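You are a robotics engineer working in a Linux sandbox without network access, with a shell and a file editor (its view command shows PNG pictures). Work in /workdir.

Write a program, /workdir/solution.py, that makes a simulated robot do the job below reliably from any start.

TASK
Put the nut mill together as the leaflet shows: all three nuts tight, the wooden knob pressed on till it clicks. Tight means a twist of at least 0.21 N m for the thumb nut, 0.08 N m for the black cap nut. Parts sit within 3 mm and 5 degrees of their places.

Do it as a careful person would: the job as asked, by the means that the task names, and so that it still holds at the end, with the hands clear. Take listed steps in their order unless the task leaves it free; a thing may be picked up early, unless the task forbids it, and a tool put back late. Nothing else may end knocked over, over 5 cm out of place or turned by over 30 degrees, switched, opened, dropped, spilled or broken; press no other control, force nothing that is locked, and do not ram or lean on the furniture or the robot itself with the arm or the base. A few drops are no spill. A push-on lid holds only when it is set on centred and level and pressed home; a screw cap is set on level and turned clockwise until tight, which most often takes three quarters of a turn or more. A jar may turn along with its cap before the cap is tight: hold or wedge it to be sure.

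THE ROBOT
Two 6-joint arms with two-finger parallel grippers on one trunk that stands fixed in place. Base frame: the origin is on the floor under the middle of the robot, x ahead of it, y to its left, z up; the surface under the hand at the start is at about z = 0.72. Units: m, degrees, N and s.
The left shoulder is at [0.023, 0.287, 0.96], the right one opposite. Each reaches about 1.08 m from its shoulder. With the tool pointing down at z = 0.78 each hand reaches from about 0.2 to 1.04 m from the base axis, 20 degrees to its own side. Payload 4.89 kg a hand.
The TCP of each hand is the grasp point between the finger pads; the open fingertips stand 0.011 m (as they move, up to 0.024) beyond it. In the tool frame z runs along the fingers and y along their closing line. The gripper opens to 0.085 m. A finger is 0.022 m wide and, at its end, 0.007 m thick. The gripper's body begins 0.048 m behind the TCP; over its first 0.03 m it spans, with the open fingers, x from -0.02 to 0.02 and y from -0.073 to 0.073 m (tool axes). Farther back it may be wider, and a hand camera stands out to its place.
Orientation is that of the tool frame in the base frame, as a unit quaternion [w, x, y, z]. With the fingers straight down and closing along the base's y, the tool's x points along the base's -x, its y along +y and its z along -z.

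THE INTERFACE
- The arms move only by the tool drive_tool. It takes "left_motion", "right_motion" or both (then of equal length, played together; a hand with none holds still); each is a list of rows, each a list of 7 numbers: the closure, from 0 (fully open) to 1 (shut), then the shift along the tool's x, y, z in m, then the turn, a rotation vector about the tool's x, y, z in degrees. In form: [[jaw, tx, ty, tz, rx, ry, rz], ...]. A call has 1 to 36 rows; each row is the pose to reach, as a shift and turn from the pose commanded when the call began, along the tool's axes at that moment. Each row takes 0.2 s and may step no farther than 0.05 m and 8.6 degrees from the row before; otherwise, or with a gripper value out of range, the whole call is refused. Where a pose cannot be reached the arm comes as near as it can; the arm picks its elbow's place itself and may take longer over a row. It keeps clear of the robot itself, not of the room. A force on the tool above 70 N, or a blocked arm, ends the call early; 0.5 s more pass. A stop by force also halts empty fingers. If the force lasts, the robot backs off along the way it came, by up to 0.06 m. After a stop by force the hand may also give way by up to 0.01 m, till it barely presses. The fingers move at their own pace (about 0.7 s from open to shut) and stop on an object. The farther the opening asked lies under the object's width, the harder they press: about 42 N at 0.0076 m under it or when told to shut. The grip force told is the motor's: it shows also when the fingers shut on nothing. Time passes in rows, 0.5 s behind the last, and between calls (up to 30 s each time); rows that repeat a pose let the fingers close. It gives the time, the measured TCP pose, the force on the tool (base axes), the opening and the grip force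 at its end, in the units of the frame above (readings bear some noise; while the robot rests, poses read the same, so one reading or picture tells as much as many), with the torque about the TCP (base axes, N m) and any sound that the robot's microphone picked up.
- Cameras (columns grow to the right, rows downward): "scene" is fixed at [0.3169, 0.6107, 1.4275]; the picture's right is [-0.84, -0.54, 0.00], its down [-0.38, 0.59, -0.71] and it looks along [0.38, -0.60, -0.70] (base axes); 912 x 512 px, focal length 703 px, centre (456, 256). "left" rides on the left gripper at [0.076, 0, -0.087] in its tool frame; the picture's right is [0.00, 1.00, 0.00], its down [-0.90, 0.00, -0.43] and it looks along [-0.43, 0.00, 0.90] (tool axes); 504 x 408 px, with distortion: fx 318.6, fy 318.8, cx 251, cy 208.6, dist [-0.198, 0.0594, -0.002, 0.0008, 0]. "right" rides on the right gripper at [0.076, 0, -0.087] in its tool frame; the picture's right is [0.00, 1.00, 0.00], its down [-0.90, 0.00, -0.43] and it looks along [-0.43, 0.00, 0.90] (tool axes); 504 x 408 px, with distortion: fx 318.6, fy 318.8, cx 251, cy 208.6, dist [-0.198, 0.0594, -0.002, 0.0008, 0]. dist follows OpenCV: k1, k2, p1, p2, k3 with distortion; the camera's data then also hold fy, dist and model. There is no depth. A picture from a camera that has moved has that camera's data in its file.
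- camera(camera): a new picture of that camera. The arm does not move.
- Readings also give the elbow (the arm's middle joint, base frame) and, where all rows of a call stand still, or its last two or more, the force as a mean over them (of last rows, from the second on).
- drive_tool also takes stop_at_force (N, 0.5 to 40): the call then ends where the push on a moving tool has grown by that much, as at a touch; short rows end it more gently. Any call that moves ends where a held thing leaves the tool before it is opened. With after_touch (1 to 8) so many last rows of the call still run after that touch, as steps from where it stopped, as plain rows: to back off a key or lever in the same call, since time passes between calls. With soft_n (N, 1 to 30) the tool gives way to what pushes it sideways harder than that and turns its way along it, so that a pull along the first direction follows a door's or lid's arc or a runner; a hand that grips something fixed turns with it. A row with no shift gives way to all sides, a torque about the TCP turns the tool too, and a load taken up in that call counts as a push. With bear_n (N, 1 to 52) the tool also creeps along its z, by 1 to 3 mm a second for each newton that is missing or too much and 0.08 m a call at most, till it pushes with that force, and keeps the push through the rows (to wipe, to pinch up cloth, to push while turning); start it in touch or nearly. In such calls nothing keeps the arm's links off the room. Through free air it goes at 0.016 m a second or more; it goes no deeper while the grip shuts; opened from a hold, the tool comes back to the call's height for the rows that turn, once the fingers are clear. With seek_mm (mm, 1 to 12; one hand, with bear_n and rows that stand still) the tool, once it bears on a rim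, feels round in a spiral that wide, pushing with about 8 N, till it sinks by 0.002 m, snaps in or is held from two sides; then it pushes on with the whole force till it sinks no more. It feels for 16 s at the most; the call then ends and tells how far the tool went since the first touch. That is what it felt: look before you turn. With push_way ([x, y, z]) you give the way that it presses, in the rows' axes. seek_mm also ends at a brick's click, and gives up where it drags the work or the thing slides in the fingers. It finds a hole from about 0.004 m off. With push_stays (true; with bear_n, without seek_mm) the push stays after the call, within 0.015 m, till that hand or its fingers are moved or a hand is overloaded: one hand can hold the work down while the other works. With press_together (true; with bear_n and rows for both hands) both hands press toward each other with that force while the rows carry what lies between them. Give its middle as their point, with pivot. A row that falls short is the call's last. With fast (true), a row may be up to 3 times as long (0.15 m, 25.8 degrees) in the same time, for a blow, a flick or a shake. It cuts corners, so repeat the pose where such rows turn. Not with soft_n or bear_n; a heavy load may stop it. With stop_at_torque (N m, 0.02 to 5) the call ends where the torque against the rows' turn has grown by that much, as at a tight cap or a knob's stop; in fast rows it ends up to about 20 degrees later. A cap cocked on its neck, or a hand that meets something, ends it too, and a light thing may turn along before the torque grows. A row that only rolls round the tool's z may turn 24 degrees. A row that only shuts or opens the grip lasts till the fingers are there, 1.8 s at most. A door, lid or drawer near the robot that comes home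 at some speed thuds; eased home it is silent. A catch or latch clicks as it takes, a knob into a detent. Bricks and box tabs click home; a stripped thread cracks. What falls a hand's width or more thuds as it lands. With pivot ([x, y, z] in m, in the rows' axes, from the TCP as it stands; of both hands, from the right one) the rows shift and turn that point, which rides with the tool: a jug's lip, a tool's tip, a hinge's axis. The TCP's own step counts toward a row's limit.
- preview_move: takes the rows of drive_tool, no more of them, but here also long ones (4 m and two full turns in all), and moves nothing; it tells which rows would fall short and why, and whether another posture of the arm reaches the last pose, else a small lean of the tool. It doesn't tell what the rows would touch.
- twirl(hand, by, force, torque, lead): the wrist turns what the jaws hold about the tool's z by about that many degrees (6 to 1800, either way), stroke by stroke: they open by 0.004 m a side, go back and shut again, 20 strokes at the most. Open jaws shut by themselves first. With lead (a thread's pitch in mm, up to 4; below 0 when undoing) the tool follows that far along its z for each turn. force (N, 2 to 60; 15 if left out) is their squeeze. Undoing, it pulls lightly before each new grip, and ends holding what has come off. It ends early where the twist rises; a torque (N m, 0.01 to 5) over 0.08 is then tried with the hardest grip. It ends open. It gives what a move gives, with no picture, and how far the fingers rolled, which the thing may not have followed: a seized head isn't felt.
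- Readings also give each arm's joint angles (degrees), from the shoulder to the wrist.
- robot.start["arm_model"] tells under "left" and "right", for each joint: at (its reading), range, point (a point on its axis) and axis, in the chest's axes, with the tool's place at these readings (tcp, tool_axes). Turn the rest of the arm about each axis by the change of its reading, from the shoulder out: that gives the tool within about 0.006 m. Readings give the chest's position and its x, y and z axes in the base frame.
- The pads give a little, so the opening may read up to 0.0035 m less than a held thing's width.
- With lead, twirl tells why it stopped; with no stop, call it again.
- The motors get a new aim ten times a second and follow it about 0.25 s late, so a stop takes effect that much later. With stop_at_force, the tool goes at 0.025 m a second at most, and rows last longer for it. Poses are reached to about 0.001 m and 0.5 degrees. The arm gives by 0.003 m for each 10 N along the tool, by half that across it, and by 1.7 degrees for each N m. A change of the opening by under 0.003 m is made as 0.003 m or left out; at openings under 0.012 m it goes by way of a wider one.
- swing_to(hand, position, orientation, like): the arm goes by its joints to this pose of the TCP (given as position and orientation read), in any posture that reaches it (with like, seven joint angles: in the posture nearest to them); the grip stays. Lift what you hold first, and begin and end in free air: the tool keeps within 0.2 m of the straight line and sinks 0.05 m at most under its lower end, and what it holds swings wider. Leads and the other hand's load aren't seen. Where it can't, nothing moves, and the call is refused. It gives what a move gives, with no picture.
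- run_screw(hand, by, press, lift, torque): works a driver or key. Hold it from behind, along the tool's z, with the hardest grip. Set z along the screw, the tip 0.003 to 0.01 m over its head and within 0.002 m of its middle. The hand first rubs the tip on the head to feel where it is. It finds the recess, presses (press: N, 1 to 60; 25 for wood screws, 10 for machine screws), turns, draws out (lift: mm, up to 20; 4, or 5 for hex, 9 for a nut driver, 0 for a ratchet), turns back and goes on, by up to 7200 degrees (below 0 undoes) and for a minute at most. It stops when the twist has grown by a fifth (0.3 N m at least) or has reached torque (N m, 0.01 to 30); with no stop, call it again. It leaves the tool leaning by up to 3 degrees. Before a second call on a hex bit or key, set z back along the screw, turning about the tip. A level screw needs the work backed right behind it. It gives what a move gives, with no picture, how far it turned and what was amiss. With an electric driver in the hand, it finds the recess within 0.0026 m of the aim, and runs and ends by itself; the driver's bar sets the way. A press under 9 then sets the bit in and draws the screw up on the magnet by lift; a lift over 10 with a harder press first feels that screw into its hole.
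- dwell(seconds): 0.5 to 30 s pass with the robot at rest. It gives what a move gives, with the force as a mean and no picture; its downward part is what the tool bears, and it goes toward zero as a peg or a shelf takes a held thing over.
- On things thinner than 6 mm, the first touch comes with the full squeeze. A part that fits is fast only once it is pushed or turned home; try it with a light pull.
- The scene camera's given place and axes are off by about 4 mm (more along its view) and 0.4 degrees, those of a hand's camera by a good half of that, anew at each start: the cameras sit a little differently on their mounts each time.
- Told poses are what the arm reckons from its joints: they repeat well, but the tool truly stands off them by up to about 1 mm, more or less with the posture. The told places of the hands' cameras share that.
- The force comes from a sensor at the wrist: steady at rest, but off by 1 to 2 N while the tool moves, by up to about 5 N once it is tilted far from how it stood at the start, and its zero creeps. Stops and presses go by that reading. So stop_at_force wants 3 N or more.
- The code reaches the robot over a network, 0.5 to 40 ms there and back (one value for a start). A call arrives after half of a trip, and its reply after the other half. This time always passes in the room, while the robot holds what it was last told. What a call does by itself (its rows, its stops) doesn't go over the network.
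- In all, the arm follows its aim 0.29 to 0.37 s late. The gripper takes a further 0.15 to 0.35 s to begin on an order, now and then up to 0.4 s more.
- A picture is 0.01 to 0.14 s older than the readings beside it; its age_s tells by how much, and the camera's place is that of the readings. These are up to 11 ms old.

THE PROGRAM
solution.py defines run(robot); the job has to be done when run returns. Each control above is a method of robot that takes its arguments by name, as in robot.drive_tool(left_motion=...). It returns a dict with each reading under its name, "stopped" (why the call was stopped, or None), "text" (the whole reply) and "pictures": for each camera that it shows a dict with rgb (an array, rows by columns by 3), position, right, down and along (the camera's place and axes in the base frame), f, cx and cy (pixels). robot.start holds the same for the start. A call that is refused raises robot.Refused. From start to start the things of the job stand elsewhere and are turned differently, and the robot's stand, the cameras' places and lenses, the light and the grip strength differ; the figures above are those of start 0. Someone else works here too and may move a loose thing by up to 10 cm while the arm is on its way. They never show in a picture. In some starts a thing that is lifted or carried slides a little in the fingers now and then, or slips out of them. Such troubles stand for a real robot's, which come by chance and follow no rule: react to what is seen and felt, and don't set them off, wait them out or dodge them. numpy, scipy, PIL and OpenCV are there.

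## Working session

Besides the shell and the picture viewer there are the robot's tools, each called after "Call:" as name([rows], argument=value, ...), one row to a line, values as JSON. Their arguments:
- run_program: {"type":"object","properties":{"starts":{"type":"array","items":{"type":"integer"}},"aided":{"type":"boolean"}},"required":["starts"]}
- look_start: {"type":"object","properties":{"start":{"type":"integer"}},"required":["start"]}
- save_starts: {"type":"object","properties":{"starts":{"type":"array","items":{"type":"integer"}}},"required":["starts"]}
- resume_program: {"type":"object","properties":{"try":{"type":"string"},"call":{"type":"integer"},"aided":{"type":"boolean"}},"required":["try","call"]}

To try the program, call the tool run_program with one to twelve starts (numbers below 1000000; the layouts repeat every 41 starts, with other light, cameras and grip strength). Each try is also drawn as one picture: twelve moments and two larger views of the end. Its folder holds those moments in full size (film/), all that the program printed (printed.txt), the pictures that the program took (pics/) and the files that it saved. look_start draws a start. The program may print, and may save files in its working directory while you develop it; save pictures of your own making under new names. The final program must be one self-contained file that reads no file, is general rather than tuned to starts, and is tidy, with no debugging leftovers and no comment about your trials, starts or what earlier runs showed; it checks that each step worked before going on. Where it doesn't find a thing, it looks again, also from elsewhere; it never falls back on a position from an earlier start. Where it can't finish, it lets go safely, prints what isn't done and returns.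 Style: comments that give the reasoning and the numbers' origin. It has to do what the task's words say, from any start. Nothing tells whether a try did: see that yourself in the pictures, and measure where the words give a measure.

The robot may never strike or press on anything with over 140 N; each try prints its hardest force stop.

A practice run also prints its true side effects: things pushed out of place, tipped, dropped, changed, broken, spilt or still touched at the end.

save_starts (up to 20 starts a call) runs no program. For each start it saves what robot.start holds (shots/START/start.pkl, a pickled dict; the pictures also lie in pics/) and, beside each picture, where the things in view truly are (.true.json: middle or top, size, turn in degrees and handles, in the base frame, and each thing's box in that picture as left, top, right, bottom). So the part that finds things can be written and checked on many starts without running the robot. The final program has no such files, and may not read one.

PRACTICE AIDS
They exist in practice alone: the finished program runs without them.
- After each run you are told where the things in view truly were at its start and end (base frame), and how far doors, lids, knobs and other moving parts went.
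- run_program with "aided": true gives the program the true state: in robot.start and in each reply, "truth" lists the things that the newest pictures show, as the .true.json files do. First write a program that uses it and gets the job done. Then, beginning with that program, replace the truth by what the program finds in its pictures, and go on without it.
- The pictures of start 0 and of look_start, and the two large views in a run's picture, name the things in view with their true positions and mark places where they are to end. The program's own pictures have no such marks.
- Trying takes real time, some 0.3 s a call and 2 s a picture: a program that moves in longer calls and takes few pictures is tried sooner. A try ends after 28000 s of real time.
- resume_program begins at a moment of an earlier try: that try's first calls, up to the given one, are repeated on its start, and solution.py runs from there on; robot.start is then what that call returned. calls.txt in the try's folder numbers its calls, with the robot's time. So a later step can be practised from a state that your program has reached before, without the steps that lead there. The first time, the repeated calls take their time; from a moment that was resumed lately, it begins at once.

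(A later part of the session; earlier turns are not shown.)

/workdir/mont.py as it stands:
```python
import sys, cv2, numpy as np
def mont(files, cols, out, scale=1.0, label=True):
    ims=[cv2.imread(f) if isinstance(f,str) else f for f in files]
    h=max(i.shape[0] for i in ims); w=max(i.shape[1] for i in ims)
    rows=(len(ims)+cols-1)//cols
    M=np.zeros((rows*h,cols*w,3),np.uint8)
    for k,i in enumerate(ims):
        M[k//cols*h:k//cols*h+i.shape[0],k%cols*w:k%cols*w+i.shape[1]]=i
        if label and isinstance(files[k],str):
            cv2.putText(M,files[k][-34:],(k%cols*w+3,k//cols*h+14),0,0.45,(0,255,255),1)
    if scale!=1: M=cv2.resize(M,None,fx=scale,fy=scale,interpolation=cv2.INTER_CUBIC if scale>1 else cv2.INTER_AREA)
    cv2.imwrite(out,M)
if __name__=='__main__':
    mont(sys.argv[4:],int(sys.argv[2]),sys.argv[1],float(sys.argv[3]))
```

```bash
cd /workdir && cat src/40_arms.py src/20_shapes.py dev/trace.py
```

```text
# ---------------------------------------------------------------- the arms

DOWN = turn(Y, 180)  # fingers straight down, closing along the base's y

# Link lengths as they follow from the joint axes in robot.start["arm_model"]; the left arm mirrors the right.
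SHOULDER = np.array([0.06, -0.42, 0.96])
UPPER_ARM, FOREARM, WRIST_ASIDE, WRIST_AHEAD, WRIST_TO_TCP = 0.425, 0.392, 0.134, 0.1, 0.242


def posture(side, poses):
    """For each tool pose: the degrees that the tightest joint has left (below 0: out of reach), and
    points along the forearm and the wrist."""
    mirror = np.array([1, -1 if side == "left" else 1, 1])
    poses = np.reshape(poses, (-1, 4, 4))
    tool_x, tool_z = poses[:, :3, 0] * mirror, poses[:, :3, 2] * mirror
    wrist = poses[:, :3, 3] * mirror - WRIST_TO_TCP * tool_z - SHOULDER
    pan = np.arctan2(wrist[:, 1], wrist[:, 0]) - np.arcsin(WRIST_ASIDE / np.maximum(np.hypot(*wrist.T[:2]), 0.2))
    out = np.c_[np.cos(pan), np.sin(pan), 0 * pan]
    aside = np.cross(Z, out)
    ahead = unit(np.cross(tool_z, aside))
    knuckle = wrist - WRIST_AHEAD * ahead
    end = knuckle - WRIST_ASIDE * aside
    cosine = (np.sum(end ** 2, 1) - UPPER_ARM ** 2 - FOREARM ** 2) / (2 * UPPER_ARM * FOREARM)
    bend = np.arccos(np.clip(cosine, -1, 1))
    lift = np.arctan2(np.sum(end * out, 1), end[:, 2]) - np.arctan2(FOREARM * np.sin(bend), UPPER_ARM + FOREARM * np.cos(bend))
    pitch = np.degrees(lift + bend - np.arctan2(np.sum(ahead * out, 1), ahead[:, 2])) + 90
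    yaw = np.degrees(np.arccos(np.clip(np.sum(tool_z * aside, 1), -1, 1)))
    roll = np.degrees(np.arctan2(np.sum(np.cross(-ahead, tool_x) * tool_z, 1), -np.sum(ahead * tool_x, 1)))
    # The arm is kept from its singular postures: a straight elbow, and a wrist that lines up with it.
    room = np.min([np.degrees(bend) - 8, 150 - np.degrees(bend), 65 - abs(yaw - 90), 168 - abs(roll),
                   125 - abs(wrap(pitch - 100))], axis=0)
    elbow = UPPER_ARM * (np.sin(lift)[:, None] * out + np.cos(lift)[:, None] * Z)
    links = [wrist, knuckle, (knuckle + end) / 2, end] + [end + share * (elbow - end) for share in (0.15, 0.3, 0.45, 0.6)]
    return room, (np.stack(links, 1) + SHOULDER) * mirror


def glide(a, b, step, long_way=False):
    """Poses from a to b in steps that one row may take: lean and roll change evenly, the TCP goes straight."""
    leans = [swing(-Z, pose[:3, 2]) for pose in (a, b)]
    start, end = (heading(inverse(lean) @ pose @ DOWN) for lean, pose in zip(leans, (a, b)))
    roll = wrap(end - start)
    roll -= 360 * np.sign(roll) * long_way
    leans = np.array([unscrew(lean) for lean in leans])
    turned = abs(roll) + 1.1 * np.degrees(np.linalg.norm(leans[1] - leans[0]))
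    count = max(1, int(np.ceil(max(np.linalg.norm(b[:3, 3] - a[:3, 3]) / step, turned / 7.5))))
    return [frame(a[:3, 3] + share * (b[:3, 3] - a[:3, 3])) @ screw(leans[0] + share * (leans[1] - leans[0]))
            @ turn(Z, start + share * roll) @ DOWN for share in np.arange(1, count + 1) / count]


class Trouble(Exception):
    """A step did not work out."""


class NoView(Trouble):
    """No hand gets to where it could see a place."""


class Arm:
    """One arm with its gripper and camera. `load` is the thing that it holds, at its pose in the tool's frame."""

    def __init__(self, robot, side):
        self.robot, self.side = robot, side
        self.readings = robot.start
        self.aim = self.pose       # the pose last commanded: rows count from it
        self.opening = FULL_GAP    # the opening last asked for
        self.mount, self.gain = NOMINAL_MOUNT.copy(), np.ones(3)  # the camera's place and colour balance
        self.load = self.grip = self.taken = None  # what it holds, how, and the tool's pose when it took that
        self.sounds = ""

    def read(self, name):
        return np.array(self.readings[f"{self.side}_{name}"], float)

    @property
    def pose(self):
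        return frame(self.read("position"), Rotation.from_quat(np.roll(self.read("orientation"), -1)).as_matrix())

    @property
    def gap(self):
        return float(self.read("finger_gap"))

    @property
    def force(self):
        return self.read("contact_force")

    def reaches(self, poses):
        return posture(self.side, poses)[0].min() > 0

    def take_reply(self, reply, trust):
        """Moves the estimate of the commanded pose toward the reading, by the share `trust`."""
        self.readings = reply
        self.sounds += str(reply.get("heard", ""))
        self.aim = self.aim @ screw(trust * unscrew(inverse(self.aim) @ self.pose))
        return reply["stopped"]

    def drive(self, poses, **options):
        """Runs through poses, one a row. Gives the reason if the move was stopped."""
        poses, stopped = list(poses), None
        while poses and not stopped:
            rows = []
            # A rotation vector is unambiguous only up to half a turn.
            while poses and len(rows) < 36 and (not rows or apart(self.aim, poses[0])[1] < 170):
                last = poses.pop(0)
                step = unscrew(inverse(self.aim) @ last)
                rows.append([1 - self.opening / FULL_GAP, *step[:3], *np.degrees(step[3:])])
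            try:
                reply = self.robot.drive_tool(**{f"{self.side}_motion": np.round(rows, 6).tolist()}, **options)
            except self.robot.Refused as reason:
                raise Trouble(f"a move was refused: {reason}") from reason
            self.aim = last
            stopped = reply["stopped"] or next((key for key in reply if "out of reach" in key), None)
            # A move that stops or feels its own way leaves the command where the tool is. In free air
            # the reading mends what error is left from that; in touch it would only add the arm's give.
            felt = stopped or "bear_n" in options
            self.take_reply(reply, 1.0 if felt else 0.0 if options else 0.5)
            if not options and apart(self.aim, self.pose)[0] > 2.5 * MM:  # more than the arm ever lags
                self.aim = self.pose
        return stopped

    def move(self, pose, step=0.04, **options):
        return self.drive(glide(self.aim, pose, step), **options)

    def set_jaws(self, opening):
        self.opening = float(np.clip(opening, 0, FULL_GAP))
        self.drive([self.aim])

    def press(self, way, force, rows, **options):
        """Pushes along a direction of the base frame with this force."""
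        self.drive([self.aim] * rows, bear_n=force, push_way=(way @ self.aim[:3, :3]).round(4).tolist(), **options)

    def twist(self, point):
        """The torque on the tool about the vertical through a point."""
        return (self.read("moment") + np.cross(self.pose[:3, 3] - point, self.force))[2]

    def look(self):
        return View(self.robot.camera(camera=self.side)["pictures"][self.side], self.pose, self.mount, self.gain, self.gap)


# ---------------------------------------------------------------- the things
# All sizes are in mm, measured by fitting these solids to close pictures from many sides.
# A part's origin is the middle of its underside as it sits in the finished mill.

def mill_shape():
    key = np.degrees(np.arcsin(4.5 / 26.2))
    bore = np.vstack([arc(0, 0, 26.2, key - 90, 90 - key, 20), [(4.5, 36), (-4.5, 36)],
                      arc(0, 0, 26.2, 90 + key, 270 - key, 20), [(-4.5, -36), (4.5, -36)]])
    walls = [(73.8, 59.8), (-73.8, 59.8), (-73.8, -59.8), (-46.2, -59.8), (-46.2, 55), (46.2, 55), (46.2, -59.8),
             (73.8, -59.8)]
    post = [(0, 92), (6.4, 92), (6.4, 146), (3.9, 146), (3.9, 168.7), (0, 168.7)]
    return Shape("mill body", [
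        Slab(rectangle(-94, 94, -74, 74, 3), 0, 10, colour="black"),
        Slab(walls, 10, 55),
        Slab(rectangle(-73.8, 73.8, -59.8, 59.8), 55, 78, [rectangle(-47, 47, -48, 48)]),
        Slab(rectangle(-76.1, 76.1, -62.1, 62.1, 3), 78, 92, [bore]),
        Spun(post, shift(63 * MM), "steel"), Spun(post, shift(-63 * MM), "steel"),
        box(-47, 47, -8.7, 8.7, 56.5, 61.5, colour="steel"),
        tube(6.2, 8.7, 61.5, 76, colour="steel")], 4, colour="wood")


MILL = mill_shape()
LEFT_BOARD = Shape("hopper board", [
    box(-150, 150, -105, 105, 0, 8), tube(4.3, 9, 8, 23, at=shift(-16 * MM, -66.3 * MM))], 5, colour="wood")
RIGHT_BOARD = Shape("parts board", [
    box(-150, 150, -105, 105, 0, 8),
    *[box(x - 3.8, x + 3.8, y0, y1, 8, 16) for x, y0, y1 in ((12, -13, 23), (85, -13, 23), (10, 52, 98), (80, 52, 98))],
    *[rod(4.1, 8, 16.5, at=shift(x * MM, y * MM)) for x, y in ((-110, 2.7), (110, -66.3))]], 5, colour="wood")
DRAWER = Shape("drawer", [
    Slab(rectangle(-45, 45, -55.3, 54), 0, 40.6, [rectangle(-41, 41, -54.8, 50)]),
    box(-44, 44, -54.3, 53, 0.01, 4), box(-51.8, 51.8, -62.2, -54.3, 0, 45.5),
    Spun([(0, 61.8), (5.5, 61.8), (5.5, 67), (10.8, 71), (10.8, 84.5), (9.3, 86), (0, 86)],
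         shift(z=24.5 * MM) @ turn(X, 90), "brass")], 3, colour="brown")
BARREL = Shape("ring's barrel", [Spun([(20.2, 0), (24.5, 0), (24.5, 12), (29, 12), (29, 22.3), (27.5, 24), (22.2, 24)])])
LUGS = Shape("ring's lugs", [box(-4, 4, 24, 35, 4.2, 12), box(-4, 4, -35, -24, 4.2, 12)], 1, 2, "steel")
RING = Shape("grinding ring", BARREL.solids + LUGS.solids, 2, 2, "steel")
HOPPER = Shape("hopper", [
    Spun([(30, 0), (33.4, 0), (33.4, 11.5), (34.6, 15.5), (49.4, 37.5), (50.6, 41.5), (50.6, 51), (50.1, 51.9),
          (49.05, 52.2), (48, 51.9), (47.5, 51), (47.5, 42), (46.3, 38), (31.2, 16), (30, 12)])], 3, 0, "red")
SHAFT = Shape("grinding shaft", [
    Spun([(0, 0), (1.5, 0), (3.2, 1), (4, 3), (4, 18), (15.8, 18), (15.8, 21.5), (7.7, 40), (5.8, 40), (5.8, 116),
          (4.6, 116), (4.6, 127), (3.75, 127), (3.75, 137.3), (3, 139.2), (1.2, 140), (0, 140)])], 2, 0, "steel")
BRIDGE = Shape("bridge", [
    Slab(rectangle(-77, 77, -16, 16, 9), 0, 8, [arc(0, 0, 9.85), arc(63, 0, 4.5), arc(-63, 0, 4.5)])], 2.5, 2, "black")
NUT = Shape("thumb nut", [
    Spun([(4.1, 0), (8.7, 0), (8.7, 4.6), (14.1, 4.6), (14.65, 5.1), (14.65, 14.25), (14, 14.9), (4.1, 14.9)])],
    1.5, 0, "brass")
BUSH = Shape("bush", [
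    Spun([(6.2, 0), (9.7, 0), (9.7, 7.3), (14.05, 7.3), (14.05, 17.2), (6.2, 17.2)])], 1.5, 0, "white")
COLLAR = Shape("collar", [tube(6.5, 11.65, 0, 11.8)], 1.5, 0, "blue")
CRANK = Shape("crank", [
    Slab(np.vstack([arc(0, 0, 14, 87.3, 272.7, 20), arc(85, 0, 10, -87.3, 87.3, 16)]), 0, 12,
         [rectangle(-4.5, 4.5, -4.5, 4.5)]),
    rod(3.9, 12, 27, at=shift(85 * MM))], 2, 1, "steel")
CAP = Shape("cap nut", [
    Spun([(0, 12), (4, 12), (4, 0), (14.5, 0), (14.5, 12.1), (12.9, 12.1), (12.9, 17.6), (7.7, 20.3), (0, 20.9)])],
    1.5, 0, "black")
KNOB = Shape("knob", [
    Spun([(0, 15), (4.1, 15), (4.1, 0), (11.85, 0), (12.4, 16.4), (14, 21.9), (13.9, 30.3), (11.7, 32.7), (6, 35.2),
          (0, 36)])], 1.5, 0, "brown")

TABLE_Z = 0.72
BOARD_TOP = 8 * MM
FULL_GAP = 0.0854


def fingertip(gap):
    """How far the fingertips stand beyond the TCP: the fingers swing on links 57.5 mm long."""
    return 0.011 + np.sqrt(0.0575 ** 2 - (0.037 - (FULL_GAP - gap) / 2) ** 2) - 0.044


@functools.cache
def finger_shape(gap_mm):
    """One finger with its linkage (on the +y side), for this opening."""
    half, tip = gap_mm / 2, fingertip(gap_mm * MM) / MM
    knuckle = np.interp(gap_mm, (0, 30, 85), (64, 69, 72)), np.interp(gap_mm, (0, 30, 85), (-62, -72, -92))
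    sideways = frame(axes=np.array([Y, Z, X]).T)
    return Shape("finger", [
        Slab([(half + 7.5, tip), (half, tip), (half, tip - 38), (half + 15, tip - 38), (half + 13.5, tip - 4),
              (half + 7.5, tip - 2)], -11, 11, at=sideways),
        Slab([(half + 15, tip - 33), (half + 0.1, tip - 38), (min(half, 15) + 0.1, -48), (0.1, -48), (0.1, -104),
              (38, -104), (knuckle[0] - 6, knuckle[1] - 9), knuckle, (half + 34, tip - 46)], -19, 19, at=sideways)], 3)


# ======== development logging
import pickle, sys, time, traceback, resource
np.set_printoptions(precision=1, suppress=True, linewidth=200)
_T = open('trace.txt', 'w'); _V = open('views.pkl', 'wb'); _S = dict(n=0, bench=None, truth={}, t=0)
def _where():
    skip = ('drive', 'move', '<lambda>', 'persist', 'run', 'refit_host', '<genexpr>', '<listcomp>', 'try_to_go', '<module>')
    return '/'.join(f.name for f in traceback.extract_stack() if f.filename.endswith('solution.py') and f.name not in skip and f.name[0] != '_')
def _log(*a): print(*a, file=_T, flush=True)
def _rel(pose):
    b = _S['bench']; return inverse(b.mill.pose) @ pose if b and b.mill else pose
def _p6(pose): return unscrew(pose) * np.repeat((1000, 57.296), 3)
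_take = Arm.take_reply
def _take2(self, reply, trust):
    aim = self.aim; r = _take(self, reply, trust); _S['t'] = reply['t']
    extra = {k[:50]: str(v)[:160] for k, v in reply.items() if not (k.startswith(('left_', 'right_', 'chest', 'stop')) or k in ('text', 'pictures', 'truth', 't') or 'joints allow' in k)}
    _log('%6.1f' % reply['t'], self.side[0], _rel(self.pose)[:3, 3] * 1000, 'off', (self.pose - aim)[:3, 3] * 1000, '%.1fd' % apart(aim, self.pose)[1], 'F', self.force,
         'Mz %.2f' % self.read('moment')[2], 'gap %.1f' % (self.gap * 1000), _where(), ('STOP ' + r[:110]) if r else '', extra or '')
    if reply['t'] > _S.get("cap", 1800): raise _Cap()
    return r
class _Cap(BaseException): pass
Arm.take_reply = _take2
def _look(self):
    r = self.robot.camera(camera=self.side); pic = r['pictures'][self.side]
    v = View(pic, self.pose, self.mount, self.gain, self.gap); v.n = _S['n']; _S['n'] += 1; b = _S['bench']
    v.truth = r.get('truth') or []
    meta = {k: x for k, x in pic.items() if k != 'rgb'}
    pickle.dump(dict(n=v.n, t=_S['t'], where=_where(), side=self.side, png=cv2.imencode('.png', v.rgb)[1], meta=meta, pose=self.pose, mount=self.mount.copy(), gain=self.gain.copy(), gap=self.gap,
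                     truth=v.truth, things=[(t.shape.name, t.pose, t in b.mounted) for t in b.things], load=self.load and (self.load.shape.name, self.load.pose)), _V); _V.flush()
    _log('       view', v.n, _where())
    return v
Arm.look = _look
_NAMES = {'bush': 'white bush', 'collar': 'blue collar', 'cap nut': 'black cap nut', 'crank': 'mill crank', 'hopper': 'red hopper', 'drawer': 'catch drawer', 'bridge': 'black bridge', 'knob': 'wooden knob', 'parts board': 'mill parts board'}
def _err(shape, pose, views):
    c = [t for v in views[-1:] for t in getattr(v, 'truth', []) if t['name'] == _NAMES.get(shape.name, shape.name)]
    if not c: return ''
    m = apply(pose, shape.middle); t = min(c, key=lambda t: np.linalg.norm(m - t['centre']))
    return 'ERR %s tilt %.0f/%s' % ((m - t['centre']) * 1000, angle_between(pose[:3, 2], Z), t.get('tilt'))
_fit = fit
def fit(shape, pose, views, slack, others=(), widths=FINE, at=None):
    out, score = _fit(shape, pose, views, slack, others, widths, at); w = _where()
    if not w.endswith(('judged/fit', 'best_fit/fit', 'fit_load/fit')):
        _log('         fit', shape.name, w.split('/')[-2], [v.n for v in views], 'score %.2f' % score, 'moved', (apply(out, shape.middle) - apply(pose, shape.middle)) * 1000, '%.1fd' % apart(pose, out)[1], _err(shape, out, views))
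    return out, score
_best_fit = best_fit
def best_fit(shape, starts, views, *a, **k):
    out, score = _best_fit(shape, starts, views, *a, **k)
    _log('         best', shape.name, _where().split('/')[-2], [v.n for v in views], 'score %.2f' % score, 'moved', (apply(out, shape.middle) - apply(starts[0], shape.middle)) * 1000, '%.1fd' % apart(starts[0], out)[1], _err(shape, out, views))
    return out, score
_fit_load = fit_load
def fit_load(arm, view, *a, **k):
    out, score = _fit_load(arm, view, *a, **k); s = arm.load.shape
    if 'refit_load' not in _where(): _log('         load', s.name, view.n, 'score %.2f' % score, 'moved', (apply(out, s.middle) - arm.load.middle) * 1000, _err(s, view.tool @ out, [view]))
    else: _S['scores'] = _S.get('scores', []) + [score]
    return out, score
_refit_load = refit_load
def refit_load(arm, view, *a):
    s = arm.load.shape; before = arm.load.pose; _S['scores'] = []; seen = _refit_load(arm, view, *a); out = arm.load.pose
    _log('         reload', s.name, view.n, 'score %.2f/%.2f' % (_S['scores'][-1], max(_S['scores'][:-1])), 'moved', (apply(out, s.middle) - apply(before, s.middle)) * 1000, '%.1fd' % apart(before, out)[1], _err(s, view.tool @ out, [view]))
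    return seen
_settle = settle
def settle(shape, poses, views, known):
    t = _settle(shape, poses, views, known)
    if 'look_closely' in _where(): _log('         settle', shape.name, [v.n for v in views], 'score %.2f' % t.score, _rel(frame(t.middle))[:3, 3] * 1000, _err(shape, t.pose, views))
    return t
_find = Search.find
def _find2(self, shape, *a, **k):
    t = _find(self, shape, *a, **k); _log('         found', shape.name, 'score %.2f' % t.score, t.middle * 1000, 'yaw %.0f' % heading(t.pose), next((e for e in (_err(shape, t.pose, [v]) for v in self.views) if e), '')); return t
Search.find = _find2
_pick = pick
def pick(bench, part, plan):
    g = plan.grip; _log('       PLAN', part.shape.name, plan.arm.side, 'cost %.1f/%.1f' % (plan.cost, g.cost), 'width %.0f' % (g.width * 1000), 'lean %.0f -> %.0f' % (leaning(plan.start @ g.pose), leaning(plan.way[-1] @ g.pose)), 'grip', _p6(g.pose)[:3])
    return _pick(bench, part, plan)
_stroke = Spanner.stroke
def _stroke2(self, torque):
    r = _stroke(self, torque); _log('       STROKE to %.0f of %d twist %.3f' % (self.angle, self.twirl.span, r)); return r
Spanner.stroke = _stroke2
_trouble = Trouble.__init__
def _trouble2(self, *a): _log('TROUBLE', a[0], _where()); Exception.__init__(self, *a)
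Trouble.__init__ = _trouble2
_run = run
def run(robot):
    with contextlib.suppress(SystemExit): _run(robot)
    print('t %.0f' % _S['t'])
_persist = persist
def persist(bench, name, step, tries=4):
    _S['bench'] = bench; _log('=====', name); c = time.process_time()
    try: ok = _persist(bench, name, step, tries)
    except _Cap:
        _log('TIME CAP'); print('TIME CAP in', name); raise SystemExit
    except Exception:
        _log(traceback.format_exc()); print(traceback.format_exc()[-600:]); ok = False
    if not ok and name in ('drawer', 'hopper', 'first thumb nut', 'second thumb nut', 'crank turned for the knob'):
        print('SKIPPED', name); ok = True
        with contextlib.suppress(Trouble): recover(bench)
    _log('      ', name, 'cpu %.0f' % (time.process_time() - c), 'rss', resource.getrusage(0).ru_maxrss // 1000, 'mounts', [_p6(inverse(NOMINAL_MOUNT) @ a.mount) for a in bench.arms] if name[:4] == 'find' else '')
    return ok
```

```bash
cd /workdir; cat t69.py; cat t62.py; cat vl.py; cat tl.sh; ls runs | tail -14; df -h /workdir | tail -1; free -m
```

```text
from vl import *
for r in runs('02[0-4]*'):
    E=entries(r)
    for e in E:
        if e['load'] and e['load'][0]=='crank' and e['where'].endswith('insert'):
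            s,m,c=truth(e,'grinding shaft'),truth(e,'mill body'),truth(e,'crank')
            if s and m and c:
                y=[k for k in s if 'turn' in k or 'yaw' in k][0]
                print(r[-12:],'shaft-mill %.0f'%((s[y]-m[y]+45)%90-45),'crank-mill %.0f'%((c[y]-m[y]+45)%90-45),'shaft tilt',s.get('tilt'),(np.array(s['centre'])-m['centre'])[:2]*1000)
"""in-hand refits with shade colours"""
from vl import *
import vl
class A: pass
SH={"brown":"table","white":"steel"}
old=View.likeness
def shaded(self,shape): return functools.reduce(cv2.add,(self.materials[c] for c in set(shape.colours)|{SH[c] for c in shape.colours if c in SH}))
src=open('src/80_handling.py').read(); i=src.index('def fit_load'); j=src.index('def refit_load')
name=sys.argv[1]
for r in runs('02[12]*'):
    E=entries(r); taken=None
    for e in E:
        if e['where'].endswith('pick') and e['load']: taken=e['pose']
        if e['load'] and e['load'][0]==name and e['where'].endswith(('slide','insert')):
            a=A(); a.load=Thing(BYNAME[e['load'][0]],e['load'][1].copy()); a.gap=e['gap']; a.taken=taken; v=view(e); b=bench_at(e)
            out=[]; scr=[b.mill]+b.mounted if e['where'].endswith('slide') else []
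            for mode in (0,2):
                View.likeness=old
                exec(src[i:j].replace('0.045','0.045 or shape is KNOB') if mode==2 else src[i:j],vl.__dict__)
                a.load.pose=e['load'][1].copy(); seen=refit_load(a,v,scr)
                sc=fit_load(a,v,scr,(0.01,0.01,0.01,0))[1]; t=truth(e,e['load'][0],apply(v.tool,a.load.middle))
                out.append('%s %.2f err %.1f tilt %2.0f'%(int(seen),sc,np.linalg.norm((apply(v.tool,a.load.middle)-t['centre'])[:2])*1000 if t else -1,angle_between((v.tool@a.load.pose)[:3,2],Z)))
            print('%4s %3d %s'%(os.path.basename(r)[9:],e['n'],e['where'][-5:]),' | '.join(out),'true',t and t.get('tilt'),flush=True)
"""helpers for the views.pkl logs"""
import glob,pickle,sys,os,time
exec(''.join(open(f).read() for f in sorted(glob.glob('/workdir/src/[0-9]*.py'))))
from mont import mont
np.set_printoptions(precision=1,suppress=True,linewidth=170)
BYNAME={s.name:s for s in (MILL,LEFT_BOARD,RIGHT_BOARD,DRAWER,RING,HOPPER,SHAFT,BRIDGE,NUT,BUSH,COLLAR,CRANK,CAP,KNOB)}
NAMES={'bush':'white bush','collar':'blue collar','cap nut':'black cap nut','crank':'mill crank','hopper':'red hopper','drawer':'catch drawer','bridge':'black bridge','knob':'wooden knob','parts board':'mill parts board'}
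def runs(pat='*'): return sorted(os.path.dirname(f) for f in glob.glob('/workdir/runs/%s/views.pkl'%pat))
def entries(run):
    if isinstance(run,int): run=runs('*_start%d'%run)[-1]
    elif '/' not in run: run='/workdir/runs/'+run
    f=open(run+'/views.pkl','rb'); out=[]
    while True:
        try: out.append(pickle.load(f))
        except (EOFError,pickle.UnpicklingError): return out
def view(e,mount=None,gain=None):
    v=View(dict(e['meta'],rgb=cv2.imdecode(e['png'],1)),e['pose'],e['mount'] if mount is None else mount,e['gain'] if gain is None else gain,e['gap']); v.n=e['n']; return v
def things(e): return [Thing(BYNAME[n],p.copy()) for n,p,m in e['things']]
def truth(e,name,near=None):
    c=[t for t in e['truth'] if t['name']==NAMES.get(name,name)]
    return min(c,key=lambda t:0 if near is None else np.linalg.norm(near-t['centre'])) if c else None
def p6(pose): return unscrew(pose)*np.repeat((1000,57.296),3)
def draw(view,things,scale=2,crop=None,others=(),gamma=.7,size=None,label=None):
    im=(255*(view.rgb[...,::-1]/255)**gamma).astype(np.uint8)
    im=cv2.resize(im,None,fx=scale,fy=scale,interpolation=cv2.INTER_CUBIC)
    for t in things:
        P,T,w=outline_in(view,t,[o for o in others if o is not t])
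        px=(view.pixels(apply(t.pose,P))+.5)*scale-.5
        for (u,v),ww in zip(px,w): cv2.circle(im,(int(u*16),int(v*16)),12,(0,255,0) if ww>.8 else (255,0,255),-1,cv2.LINE_AA,4)
    if crop:
        c=(view.pixels(things[0].middle)*scale).astype(int); h=int(crop*scale/2)
        im=cv2.copyMakeBorder(im,h,h,h,h,0); c=np.clip(c,0,view.size*scale).astype(int); im=im[c[1]:c[1]+2*h,c[0]:c[0]+2*h]
    if size: im=cv2.resize(im,(size,size*im.shape[0]//im.shape[1]),interpolation=cv2.INTER_AREA)
    im=cv2.rotate(im,cv2.ROTATE_180)
    if label: cv2.putText(im,label,(4,16),0,.5,(0,255,255),1,cv2.LINE_AA)
    return im
def sheet(ims,cols,path='/workdir/v/a.png'):
    ims=list(ims)+[ims[0]*0]*(-len(ims)%cols); cv2.imwrite(path,np.vstack([np.hstack(ims[k:k+cols]) for k in range(0,len(ims),cols)]))
class _R:
    start={s+k:v for s in('left','right') for k,v in dict(_position=(0.42,.45 if s=='left' else -.45,1.0),_orientation=(0,0,1,0),_finger_gap=.0854).items()}
def bench_at(e):
    b=Bench(_R); b.things=things(e); b.mill=b.things[0]; b.mounted=[t for t,x in zip(b.things,e['things']) if x[2]]
    b.leaflet=[Thing(LEAFLET, shift(b.mill.middle[0] + 0.28, b.mill.middle[1], TABLE_Z))]
    return b
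def why(b,part,plan):
    arm, grip, things = plan.arm, plan.grip, b.obstacles(part)
    take, leave = plan.start @ grip.pose, plan.way @ grip.pose
    straight = between(take, take @ STANDOFF, 0.01) + between(leave[-1], leave[-1] @ STANDOFF, 0.01)
    straight += [pose for a, c in zip(leave, leave[1:]) for pose in between(a, c, 0.01)]
    above = leave[0] if len(leave) > 1 else shift(z=0.025) @ leave[0]
    L=Thing(part.shape, inverse(grip.pose))
    return dict(reach=arm.reaches(straight),clear='%.1f'%(1000*clearance(arm_balls(arm.side, np.array(straight), grip.opening), things).min()),carry=bool(b.way(arm, take, above, grip.width,L , things)),
       ends=1000*clearance(arm_balls(arm.side,np.array([take,above]),grip.width,L),things),come=bool(b.way(arm, arm.aim, take @ STANDOFF, grip.opening, None, things + [part])))
#!/bin/bash
# tl.sh RUN_START from [to]: trace excerpt
f=$(ls -d runs/*_start$1 | tail -1)/trace.txt; [[ $1 == *_* ]] && f=runs/$1/trace.txt
sed -n "/===== $2/,/^ *$2.* cpu /p" $f | sed -e 's/stopped in row \([0-9]*\) ([a-z]* hand): the /r\1 /' -e 's/; th.*//' -e 's/  */ /g' -e 's/\[ /[/g' -e 's/ \]/]/g' -e 's/fit_[a-z_]*\///' -e 's/mount\///' -e 's/take\/pick\/pick/pick/' -e 's/locate\/look_closely\/look_at/closely/' -e 's/changed by as much as was asked//' | grep -v "^ view" | cut -c1-${3:-170}
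023_start199
023_start200
024_start213
024_start214
024_start218
024_start232
024_start233
024_start234
024_start235
024_start237
024_start238
024_start239
024_start240
024_start241
/dev/vda        252G  2.7G   79G   4% /
               total        used        free      shared  buff/cache   available
Mem:            3984         278        3776          13         109        3706
Swap:              0           0           0
```

```bash
cd /workdir && cat src/30_vision.py
```

```text
# ---------------------------------------------------------------- pictures

# The hand camera's nominal place on the tool, from the robot's description.
NOMINAL_MOUNT = frame((0.0757, 0, -0.087), np.array([Y, unit((-0.903, 0, -0.4295)), unit((-0.4295, 0, 0.903))]).T)

# Mean and spread of each material's colour: log brightness, log red/green, log green/blue.
COLOURS = {
    "pine": (4.89, 0.15, 0.33, 0.22, 0.03, 0.05), "beech": (4.50, 0.25, 0.47, 0.42, 0.05, 0.08),
    "black": (4.03, 0.00, 0.00, 0.22, 0.04, 0.07), "white": (5.21, 0.01, 0.06, 0.22, 0.03, 0.04),
    "blue": (4.50, -0.32, -0.41, 0.30, 0.12, 0.10), "brass": (4.30, 0.24, 0.91, 0.40, 0.07, 0.19),
    "brown": (4.12, 0.37, 0.33, 0.32, 0.07, 0.11), "red": (4.04, 1.04, 0.25, 0.30, 0.23, 0.12),
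    "steel": (4.70, 0.01, 0.04, 0.50, 0.05, 0.08), "table": (3.70, 0.26, 0.18, 0.30, 0.09, 0.09)}
# Shade darkens every material and deepens its hue, so the three numbers vary together.
SHADING = np.array([[1, -0.55, -0.5], [-0.55, 1, 0.7], [-0.5, 0.7, 1]])
PINE_RGB = np.array([150, 127, 89])  # the boards' colour under the light that these numbers stand for


def sample(image, pixels, interpolation=cv2.INTER_LINEAR):
    """The image's values at an array of (column, row) positions."""
    flat = pixels.reshape(-1, 2).astype(np.float32)
    padded = np.vstack([flat, np.zeros((256 - len(flat) % 256, 2), np.float32)]).reshape(-1, 256, 2)
    values = cv2.remap(image, padded, None, interpolation, borderMode=cv2.BORDER_REPLICATE)
    return values.reshape(-1, *image.shape[2:])[:len(flat)].reshape(pixels.shape[:-1] + image.shape[2:])


def rim_match(inside, outside):
    """From 0.3 to 1: how well a shape's likeness on the two sides of an edge suits its outline.
    It tells the outline from glints within it and from shadows beside it."""
    inside, outside = inside / np.float32(255), outside / np.float32(255)
    return 0.3 + 0.35 * np.sqrt(inside) + 0.35 * np.sqrt(np.maximum(inside - outside, 0))


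class View:
    """One picture of a hand camera, with the tool's pose and the opening at that moment."""

    def __init__(self, picture, tool, mount, gain, gap):
        self.rgb = np.asarray(picture["rgb"], np.uint8)
        # The camera's told axes have one more digit than the tool's, so they give the tool's orientation.
        axes = Rotation.from_matrix(np.array([picture["right"], picture["down"], picture["along"]]).T).as_matrix()
        self.tool = frame(tool[:3, 3], axes @ NOMINAL_MOUNT[:3, :3].T)
        self.mount, self.gain, self.gap = mount, gain, gap
        self.focal = np.array([picture["f"], picture.get("fy", picture["f"])])
        self.centre = np.array([picture["cx"], picture["cy"]])
        self.lens = np.asarray(picture.get("dist", np.zeros(5)), float)
        self.size = np.array(self.rgb.shape[1::-1])

    @property
    def pose(self):
        return self.tool @ self.mount

    def project(self, points):
        """Pixels of points that are given in the camera's frame; those far out of view land off the picture."""
        depth = np.maximum(points[..., 2], 0.005)
        x, y = points[..., 0] / depth, points[..., 1] / depth
        r2 = np.minimum(x * x + y * y, 2.0)
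        k1, k2, p1, p2, k3 = self.lens
        radial = 1 + r2 * (k1 + r2 * (k2 + r2 * k3))
        return np.stack([x * radial + 2 * p1 * x * y + p2 * (r2 + 2 * x * x),
                         y * radial + p1 * (r2 + 2 * y * y) + 2 * p2 * x * y], -1) * self.focal + self.centre

    def pixels(self, points):
        return self.project(apply(inverse(self.pose), points))

    def unblocked(self):
        """1 where the picture shows the room, 0 at its border and on the hand's own fingers."""
        mask = np.ones(self.rgb.shape[:2], np.uint8)
        to_camera = inverse(self.mount)
        for side in (1, -1):
            for solid in finger_shape(round(self.gap / MM)).solids:
                corners = [np.c_[solid.outline.loops[0], np.full(len(solid.outline.loops[0]), height)]
                           for height in (solid.bottom, solid.top)]
                corners = apply(solid.at, np.vstack(corners)) * (1, side, 1)
                if len(corners) > 12:
                    corners = corners[np.abs(corners[:, 1]) > self.gap / 2 - MM]
                pixels = self.project(apply(to_camera, corners))
                cv2.fillConvexPoly(mask, cv2.convexHull(np.round(pixels).astype(np.int32)), 0)
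        mask[[0, -1], :] = mask[:, [0, -1]] = 0
        return cv2.erode(mask, np.ones((5, 5), np.uint8)).astype(np.float32)

    def slopes(self):
        """The picture's gradient to the right and downward, per colour, relative to the local brightness."""
        smooth = cv2.GaussianBlur(self.rgb.astype(np.float32), (0, 0), 0.7)
        level = cv2.GaussianBlur(smooth.mean(2), (0, 0), 6)[..., None] + 25
        return [cv2.Scharr(smooth, cv2.CV_32F, *way, scale=1 / 32) / level for way in ((1, 0), (0, 1))]

    def grain(self):
        """The gradient that noise alone gives: most of a picture is plain."""
        return float(np.percentile(np.linalg.norm(self.slopes[0], axis=2), 40)) + 0.003

    def materials(self):
        """For each material: how likely each pixel shows it (0 to 255). Glints give the colours long tails."""
        logs = np.log(cv2.blur(self.rgb, (2, 2)) * self.gain.astype(np.float32) + 8)
        features = logs @ np.array([[1 / 3, 1, 0], [1 / 3, -1, 1], [1 / 3, 0, -1]], np.float32)
        whiten, odds = np.linalg.cholesky(np.linalg.inv(SHADING)).astype(np.float32), {}
        for name, numbers in COLOURS.items():
            mean, spread = np.array(numbers, np.float32).reshape(2, 3)
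            off = (features - mean) @ (whiten / spread[:, None])
            odds[name] = (1 + np.einsum("ijk,ijk->ij", off, off) / 5) ** -4 / spread.prod()
        total = sum(odds.values())
        # Black and white are steel's own darkest and brightest looks, and brass too is white where a lamp glares on it.
        odds["steel"] = odds["steel"] + odds["black"] + odds["white"]
        odds["brass"] = odds["brass"] + 0.5 * odds["white"]
        odds["wood"] = odds.pop("pine") + odds.pop("beech")  # a colour cast turns one into the other
        return {name: (255 * value / total).astype(np.uint8) for name, value in odds.items()}

    def likeness(self, shape):
        """How likely each pixel shows one of the shape's materials (0 to 255)."""
        return functools.reduce(cv2.add, (self.materials[colour] for colour in shape.colours))

    def outline_maps(self, shape, low, high):
        """For a window of the picture and each of 16 directions of the outward normal: how well an
        outline of the shape runs through or right beside each pixel."""
        window = np.s_[low[1]:high[1], low[0]:high[0]]
        gx, gy = (slope[window] for slope in self.slopes)
        ways = np.c_[np.cos(np.arange(16) * np.pi / 8), np.sin(np.arange(16) * np.pi / 8)].astype(np.float32)
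        across = [np.linalg.norm(gx * c + gy * s, axis=2) for c, s in ways[:8]]
        clear = [np.maximum(across[k] - 1.2 * across[k - 4] - self.grain, 0) for k in range(8)]
        own = self.likeness(shape)[window]
        beside = [cv2.warpAffine(own, np.c_[np.eye(2), -2 * way], own.shape[::-1]) for way in ways]
        return np.array([cv2.blur(clear[k % 8] / (clear[k % 8] + 0.05) * rim_match(beside[k - 8], beside[k]), (3, 3))
                         for k in range(16)])

    def edge_peaks(self, shape, pixels, normals, reach):
        """Along each normal: the offsets (pixels) of the three strongest edges, and their strengths from 0 to 1."""
        offsets = np.arange(-reach - 0.5, reach + 0.6, 0.5)
        tangents = normals[:, ::-1] * (1, -1)
        line = pixels[:, None] + offsets[:, None] * normals[:, None]
        lines = np.array([line + side * tangents[:, None] for side in (-0.7, 0.7)])
        gx, gy = (sample(slope, lines, cv2.INTER_CUBIC).mean(0) for slope in self.slopes)
        across = np.linalg.norm(gx * normals[:, None, :1] + gy * normals[:, None, 1:], axis=2)
        along = np.linalg.norm(gx * tangents[:, None, :1] + gy * tangents[:, None, 1:], axis=2)
        left, mid, right = across[:, :-2], across[:, 1:-1], across[:, 2:]
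        clear = np.maximum(mid - 1.2 * along[:, 1:-1] - self.grain, 0)
        strength = np.where((mid > left) & (mid >= right), clear / (clear + 0.03), 0)
        strength *= rim_match(*sample(self.likeness(shape), np.array([line[:, 1:-1] + side * normals[:, None] for side in (-2, 2)])))
        place = offsets[1:-1] + 0.25 * (left - right) / np.minimum(left - 2 * mid + right, -1e-9)
        best = np.argsort(-strength, 1)[:, :3]
        return np.take_along_axis(np.clip(place, -reach - 1, reach + 1), best, 1), np.take_along_axis(strength, best, 1)


# ---------------------------------------------------------------- fitting shapes to pictures

class Thing:
    """A shape at a pose in the base frame, with the score of the fit that put it there."""

    def __init__(self, shape, pose, score=0.0):
        self.shape, self.pose, self.score = shape, pose, score

    @property
    def middle(self):
        return apply(self.pose, self.shape.middle)

    @property
    def axis(self):
        return self.pose[:3, 2]

    def distance(self, points):
        return self.shape.distance(apply(inverse(self.pose), points))


def in_sight(points, eye, things):
    """Which of the points no thing hides from the eye."""
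    shown = np.ones(len(points), bool)
    for thing in things:
        into = inverse(thing.pose)
        shown[shown] = ~thing.shape.hides(apply(into, points[shown]), apply(into, eye))
    return shown


def outline_in(view, thing, others=()):
    """The thing's edge points that show in this view, in its own frame: place, direction and weight."""
    eye = view.pose[:3, 3]
    points, tangents, weights = thing.shape.contour(apply(inverse(thing.pose), eye))
    placed = apply(thing.pose, points)
    shown = sample(view.unblocked, view.pixels(placed)) > 0.99
    shown[shown] = in_sight(placed[shown], eye, others)
    return points[shown], tangents[shown], weights[shown]


def linearise(view, pose, points, tangents):
    """Pixels and normals of edge points, and how far each moves along its normal per m of shift in the camera's frame."""
    to_camera = inverse(view.pose) @ pose
    seen = apply(to_camera, points)
    pixels = view.project(seen)
    rates = np.stack([(view.project(seen + 1e-5 * axis) - pixels) / 1e-5 for axis in (X, Y, Z)], -1)
    normals = unit(np.einsum("nij,nj->ni", rates, tangents @ to_camera[:3, :3].T))[:, ::-1] * (1, -1)
    return seen, pixels, normals, np.einsum("ni,nij->nj", normals, rates)


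def robust_step(rates, offsets, strengths, weights, stiffness, pull, width):
    """The change of the unknowns that lays most edge points on edges; each may choose among its peaks."""
    step, rows = np.zeros(rates.shape[1]), np.arange(len(rates))
    for _ in range(4):
        misses = offsets - (rates @ step)[:, None]
        merit = strengths / (1 + (misses / width) ** 2) ** 2
        chosen = np.argmax(merit, 1)
        weighted = rates.T * (merit[rows, chosen] * weights / max(width, 1.0) ** 2)
        step = np.linalg.solve(weighted @ rates + stiffness, weighted @ offsets[rows, chosen] + pull)
    return step, weighted @ rates


FINE = (3.0, 1.5, 0.9, 0.6, 0.6)  # how far off (pixels) an edge may lie in each round of a fit


def fit(shape, pose, views, slack, others=(), widths=FINE, at=None):
    """Moves a shape's pose until its edges lie on those of the pictures; gives the pose and its score.

    slack: how far it may plausibly be off, in mm along and degrees about the axes of the frame `at`
    (if none is given: the base's axes, at the shape's middle)."""
    stiffness = np.diag(1 / (np.array(slack, float) * np.repeat((MM, np.pi / 180), 3)) ** 2)
    at = frame(apply(pose, shape.middle)) if at is None else at
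    start = own = inverse(at) @ pose
    for round_, width in enumerate(widths):
        if round_ % 2 == 0:
            outlines = [outline_in(view, Thing(shape, at @ own), others) for view in views]
        blocks = []
        for view, (points, tangents, weights) in zip(views, outlines):
            if len(points):
                _, pixels, normals, rates = linearise(view, at @ own, points, tangents)
                rates = rates @ (inverse(view.pose) @ at)[:3, :3]
                blocks.append((np.c_[rates, np.cross(apply(own, points), rates)],
                               *view.edge_peaks(shape, pixels, normals, np.ceil(2 * width + 0.5)), weights))
        if not blocks:
            return pose, 0.0
        rates, offsets, strengths, weights = (np.concatenate(column) for column in zip(*blocks))
        step, _ = robust_step(rates, offsets, strengths, weights, stiffness, -stiffness @ unscrew(own @ inverse(start)), width)
        own = screw(step) @ own
    support = np.max(strengths * np.exp(-0.5 * ((offsets - (rates @ step)[:, None]) / 0.8) ** 2), 1)
    return at @ own, float(support @ weights / (weights.sum() + 5))


def best_fit(shape, starts, views, slack, others=(), widths=FINE):
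    """The best of the fits from several starts, and its score. The slack counts in the shape's own frame."""
    return max((fit(shape, start, views, slack, others, widths, start) for start in starts), key=lambda pair: pair[1])


def calibrate(mount, things, views, widths=(4.0, 2.5, 1.5, 1.0, 0.7, 0.6, 0.6)):
    """Fits the camera's place on the tool together with the things' poses; both are changed in place."""
    units = np.repeat((MM, np.pi / 180), 3)
    stiffness = np.diag(np.r_[(2.5, 2.5, 2.5, 0.3, 0.3, 0.3) * units, np.tile(10 * units, len(things))] ** -2.0)
    for width in widths:
        blocks = []
        for view, (k, thing) in itertools.product(views, enumerate(things, 1)):
            points, tangents, weights = outline_in(view, thing, [other for other in things if other is not thing])
            if len(points):
                seen, pixels, normals, rates = linearise(view, thing.pose, points, tangents)
                own = rates @ (inverse(view.pose) @ thing.pose)[:3, :3]
                row = np.zeros((len(points), len(stiffness)))
                row[:, :6] = -np.c_[rates, np.cross(seen, rates)]
                row[:, 6 * k:6 * k + 6] = np.c_[own, np.cross(points, own)]
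                blocks.append((row, *view.edge_peaks(thing.shape, pixels, normals, np.ceil(2 * width + 0.5)), weights))
        pull = -stiffness[:, :6] @ unscrew(inverse(NOMINAL_MOUNT) @ mount)
        step, _ = robust_step(*(np.concatenate(column) for column in zip(*blocks)), stiffness, pull, width)
        mount[:] = mount @ screw(step[:6])
        for k, thing in enumerate(things, 1):
            thing.pose = thing.pose @ screw(step[6 * k:6 * k + 6])
```

```bash
cd /workdir && for d in runs/02[1-4]_*; do f=$d/trace.txt; [ -f $f ] || continue; sed -n '/===== knob/,/^ *knob.* cpu /p' $f | awk -v n=${d#runs/} '
/PLAN knob/{plan=$0; sub(/.*PLAN knob /,"",plan); gsub(/ +/," ",plan); ld=""; rl=""; first=1}
/ load knob/{ld=$5; }
/reload knob/{ if(rl==""){rl=$0; sub(/.*score /,"",rl); gsub(/ +/," ",rl)} }
/fit|best/ && /crank/ && /refit|insert/ {cr=$0; sub(/.*score /,"",cr); gsub(/ +/," ",cr)}
/slide/ && /off/ && first==1 {o=$0; sub(/.*off /,"",o); sub(/\] .*/,"]",o); gsub(/ +/," ",o); print n, plan, "| ld",ld,"| rl",rl,"| off",o; first=0}'; done | sed -e 's/cost [0-9.]*\///' -e 's/width 28 //' -e 's/lean //' -e 's/\[ /[/g' -e 's/ \]/]/g' -e 's/start//' | cut -c1-210
```

```text
021_120 right 1.3 22 -> 58 grip [-15.5 0. 34.9] | ld 0.43 | rl 0.21/0.23 moved [-0.1 0.1 -0.] 0.0d ERR [0.1 -0.1 0.] tilt 2/3 | off [0.9 0.4 2.7]
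021_82 right 4.4 35 -> 60 grip [-22.8 0. 32.2] | ld 0.42 | rl 0.20/0.23 moved [0.1 -0.2 0.1] 0.0d ERR [0.8 -1.4 0.6] tilt 0/2 | off [0.2 -0.6 2.]
021_88 right 1.0 52 -> 28 grip [-12.6 0. 35.9] | ld 0.45 | rl 0.34/0.35 moved [-0. 0. -0.] 0.0d ERR [0.2 0.2 0.5] tilt 2/2 | off [0.2 -0.5 1.2]
021_89 left 1.1 37 -> 44 grip [14.8 0. 32.3] | ld 0.19 | rl 0.32/0.37 moved [-0. 0.2 0.] 0.0d ERR [0.7 0.8 0.] tilt 1/2 | off [0.6 -0.4 13.]
021_92 right 1.5 38 -> 44 grip [16.9 0. 34.4] | ld 0.29 | rl 0.53/0.62 moved [0.1 0. 0.] 0.0d ERR [-0.6 0.2 -2.1] tilt 1/1 | off [-0. 0.1 -0.2]
021_96 right 1.2 21 -> 60 grip [-15.9 0. 28.2] | ld 0.43 | rl 0.17/0.31 moved [0.9 -0. -2.1] 0.8d ERR [-1.1 -0.6 -1.2] tilt 1/1 | off [-0.2 -0.3 2.]
022_124 right 1.6 25 -> 61 grip [-18.5 0. 29.7] | ld 0.29 | rl 0.26/0.27 moved [0. 0.1 0.1] 0.0d ERR [-0.6 -0. 0.6] tilt 1/2 | off [0. -0.1 1.7]
022_125 right 1.1 58 -> 46 grip [-14.8 0. 32.3] | ld 0.49 | rl 0.23/0.25 moved [-0.1 0.2 -0.1] 0.0d ERR [-0.6 -0.2 0.6] tilt 1/1 | off [0.2 -0.2 2.2]
022_127 right 1.0 53 -> 30 grip [-12.6 0. 35.9] | ld 0.43 | rl 0.24/0.27 moved [-0. 0.3 0.] 0.0d ERR [0.4 -0.1 0.7] tilt 1/2 | off [0.8 -1.6 13.2]
022_128 right 1.0 51 -> 30 grip [12.6 0. 35.9] | ld 0.23 | rl 0.38/0.49 moved [-0.7 -0.1 1.7] 1.0d ERR [-0.2 -0.5 -0.8] tilt 2/3 | off [0. -0.3 1.]
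022_134 right 1.9 24 -> 59 grip [-19.8 0. 30.5] | ld 0.29 | rl 0.27/0.28 moved [-0.1 0.1 -0.1] 0.0d ERR [0.1 -0.2 0.8] tilt 1/2 | off [0.2 0.1 2.2]
022_141 right 1.1 38 -> 44 grip [14.8 0. 32.3] | ld 0.23 | rl 0.39/0.41 moved [0.3 -0.2 0.1] 0.0d ERR [0.1 -1.1 -0.] tilt 3/2 | off [1.3 -0.4 1.]
022_146 right 1.1 38 -> 46 grip [-14.8 0. 32.3] | ld 0.37 | rl 0.06/0.16 moved [-1.2 0.6 -0.1] 25.7d ERR [-0.8 1.1 -0.2] tilt 27/4 | off [0.2 -1.3 19.2]
022_154 left 1.0 53 -> 30 grip [-12.6 0. 35.9] | ld 0.42 | rl 0.30/0.30 moved [-0.1 0. -0.1] 0.0d ERR [0.2 0.2 0.6] tilt 1/1 | off [0.6 0.4 2.8]
022_160 right 1.2 38 -> 43 grip [12.6 0. 38.6] | ld 0.15 | rl 0.30/0.36 moved [0.2 0.3 0.1] 0.0d ERR [0.2 0.1 -0.1] tilt 2/2 | off [0.4 -0.2 -0.]
022_163 right 1.5 40 -> 44 grip [16.9 0. 34.4] | ld 0.30 | rl 0.44/0.51 moved [0.2 -0.1 0.] 0.0d ERR [0.2 -0.4 -2.2] tilt 1/1 | off [0.2 0. 0.2]
023_176 right 2.2 39 -> 45 grip [-16.9 0. 34.4] | ld 0.42 | rl 0.23/0.26 moved [-0. -0. 0.] 0.0d ERR [-0.4 1.3 1.6] tilt 0/4 | off [0.8 -0.5 14.1]
024_213 right 0.9 42 -> 14 grip [-9.6 0. 38.8] | ld 0.31 | rl 0.45/0.46 moved [-0.2 0.1 -0.2] 0.0d ERR [0.4 -0.3 -0.7] tilt 1/2 | off [-0. -0.7 1.7]
024_214 left 1.1 38 -> 45 grip [-14.8 0. 32.3] | ld 0.36 | rl 0.16/0.18 moved [-0.1 0. 0.] 0.0d ERR [0.6 1. 1.1] tilt 1/1 | off [0.7 -0.4 1.9]
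024_218 left 1.0 50 -> 30 grip [12.6 0. 35.9] | ld 0.22 | rl 0.39/0.44 moved [0.4 -0. 0.2] 0.0d ERR [0.7 -0.3 1.1] tilt 0/2 | off [-0.1 -0.6 13.2]
024_233 right 0.9 1 -> 61 grip [-12.9 0. 33.4] | ld 0.28 | rl 0.07/0.17 moved [0. 0. 0.] 0.0d ERR [0.8 -0.1 0.1] tilt 1/5 | off [-0.1 -1.3 15.5]
024_233 right 0.9 0 -> 59 grip [-12.9 0. 33.4] | ld 0.34 | rl 0.16/0.18 moved [0. -0.1 -0.] 0.0d ERR [0.1 -0.1 0.7] tilt 1/1 | off [0.2 -0.6 14.8]
024_235 left 1.0 52 -> 30 grip [-12.6 0. 35.9] | ld 0.36 | rl 0.23/0.24 moved [0. 0.4 0.] 0.0d ERR [-0.5 0.1 1.1] tilt 0/0 | off [-0.1 -0.2 2.]
024_237 right 1.0 53 -> 30 grip [-12.6 0. 35.9] | ld 0.42 | rl 0.27/0.29 moved [-0.1 -0. -0.1] 0.0d ERR [-0.6 0.9 0.4] tilt 1/1 | off [1.4 -1.6 14.8]
024_238 right 1.1 39 -> 46 grip [14.8 0. 32.3] | ld 0.19 | rl 0.32/0.47 moved [0.6 -0.1 0.9] 1.5d ERR [1. 0.1 -0.] tilt 2/1 | off [-0.2 -0.6 1.]
024_240 left 1.1 37 -> 44 grip [14.8 0. 32.3] | ld 0.10 | rl 0.33/0.47 moved [-0.7 1. 1.4] 0.1d ERR [-0.1 -0.3 -1.1] tilt 1/2 | off [-0.2 -0.5 -0.]
024_241 right 1.8 40 -> 45 grip [-17.9 0. 35.5] | ld 0.36 | rl 0.32/0.33 moved [-0.2 0.3 -0.1] 0.0d ERR [0.8 0.7 1.] tilt 0/1 | off [0.5 0.1 1.3]
```

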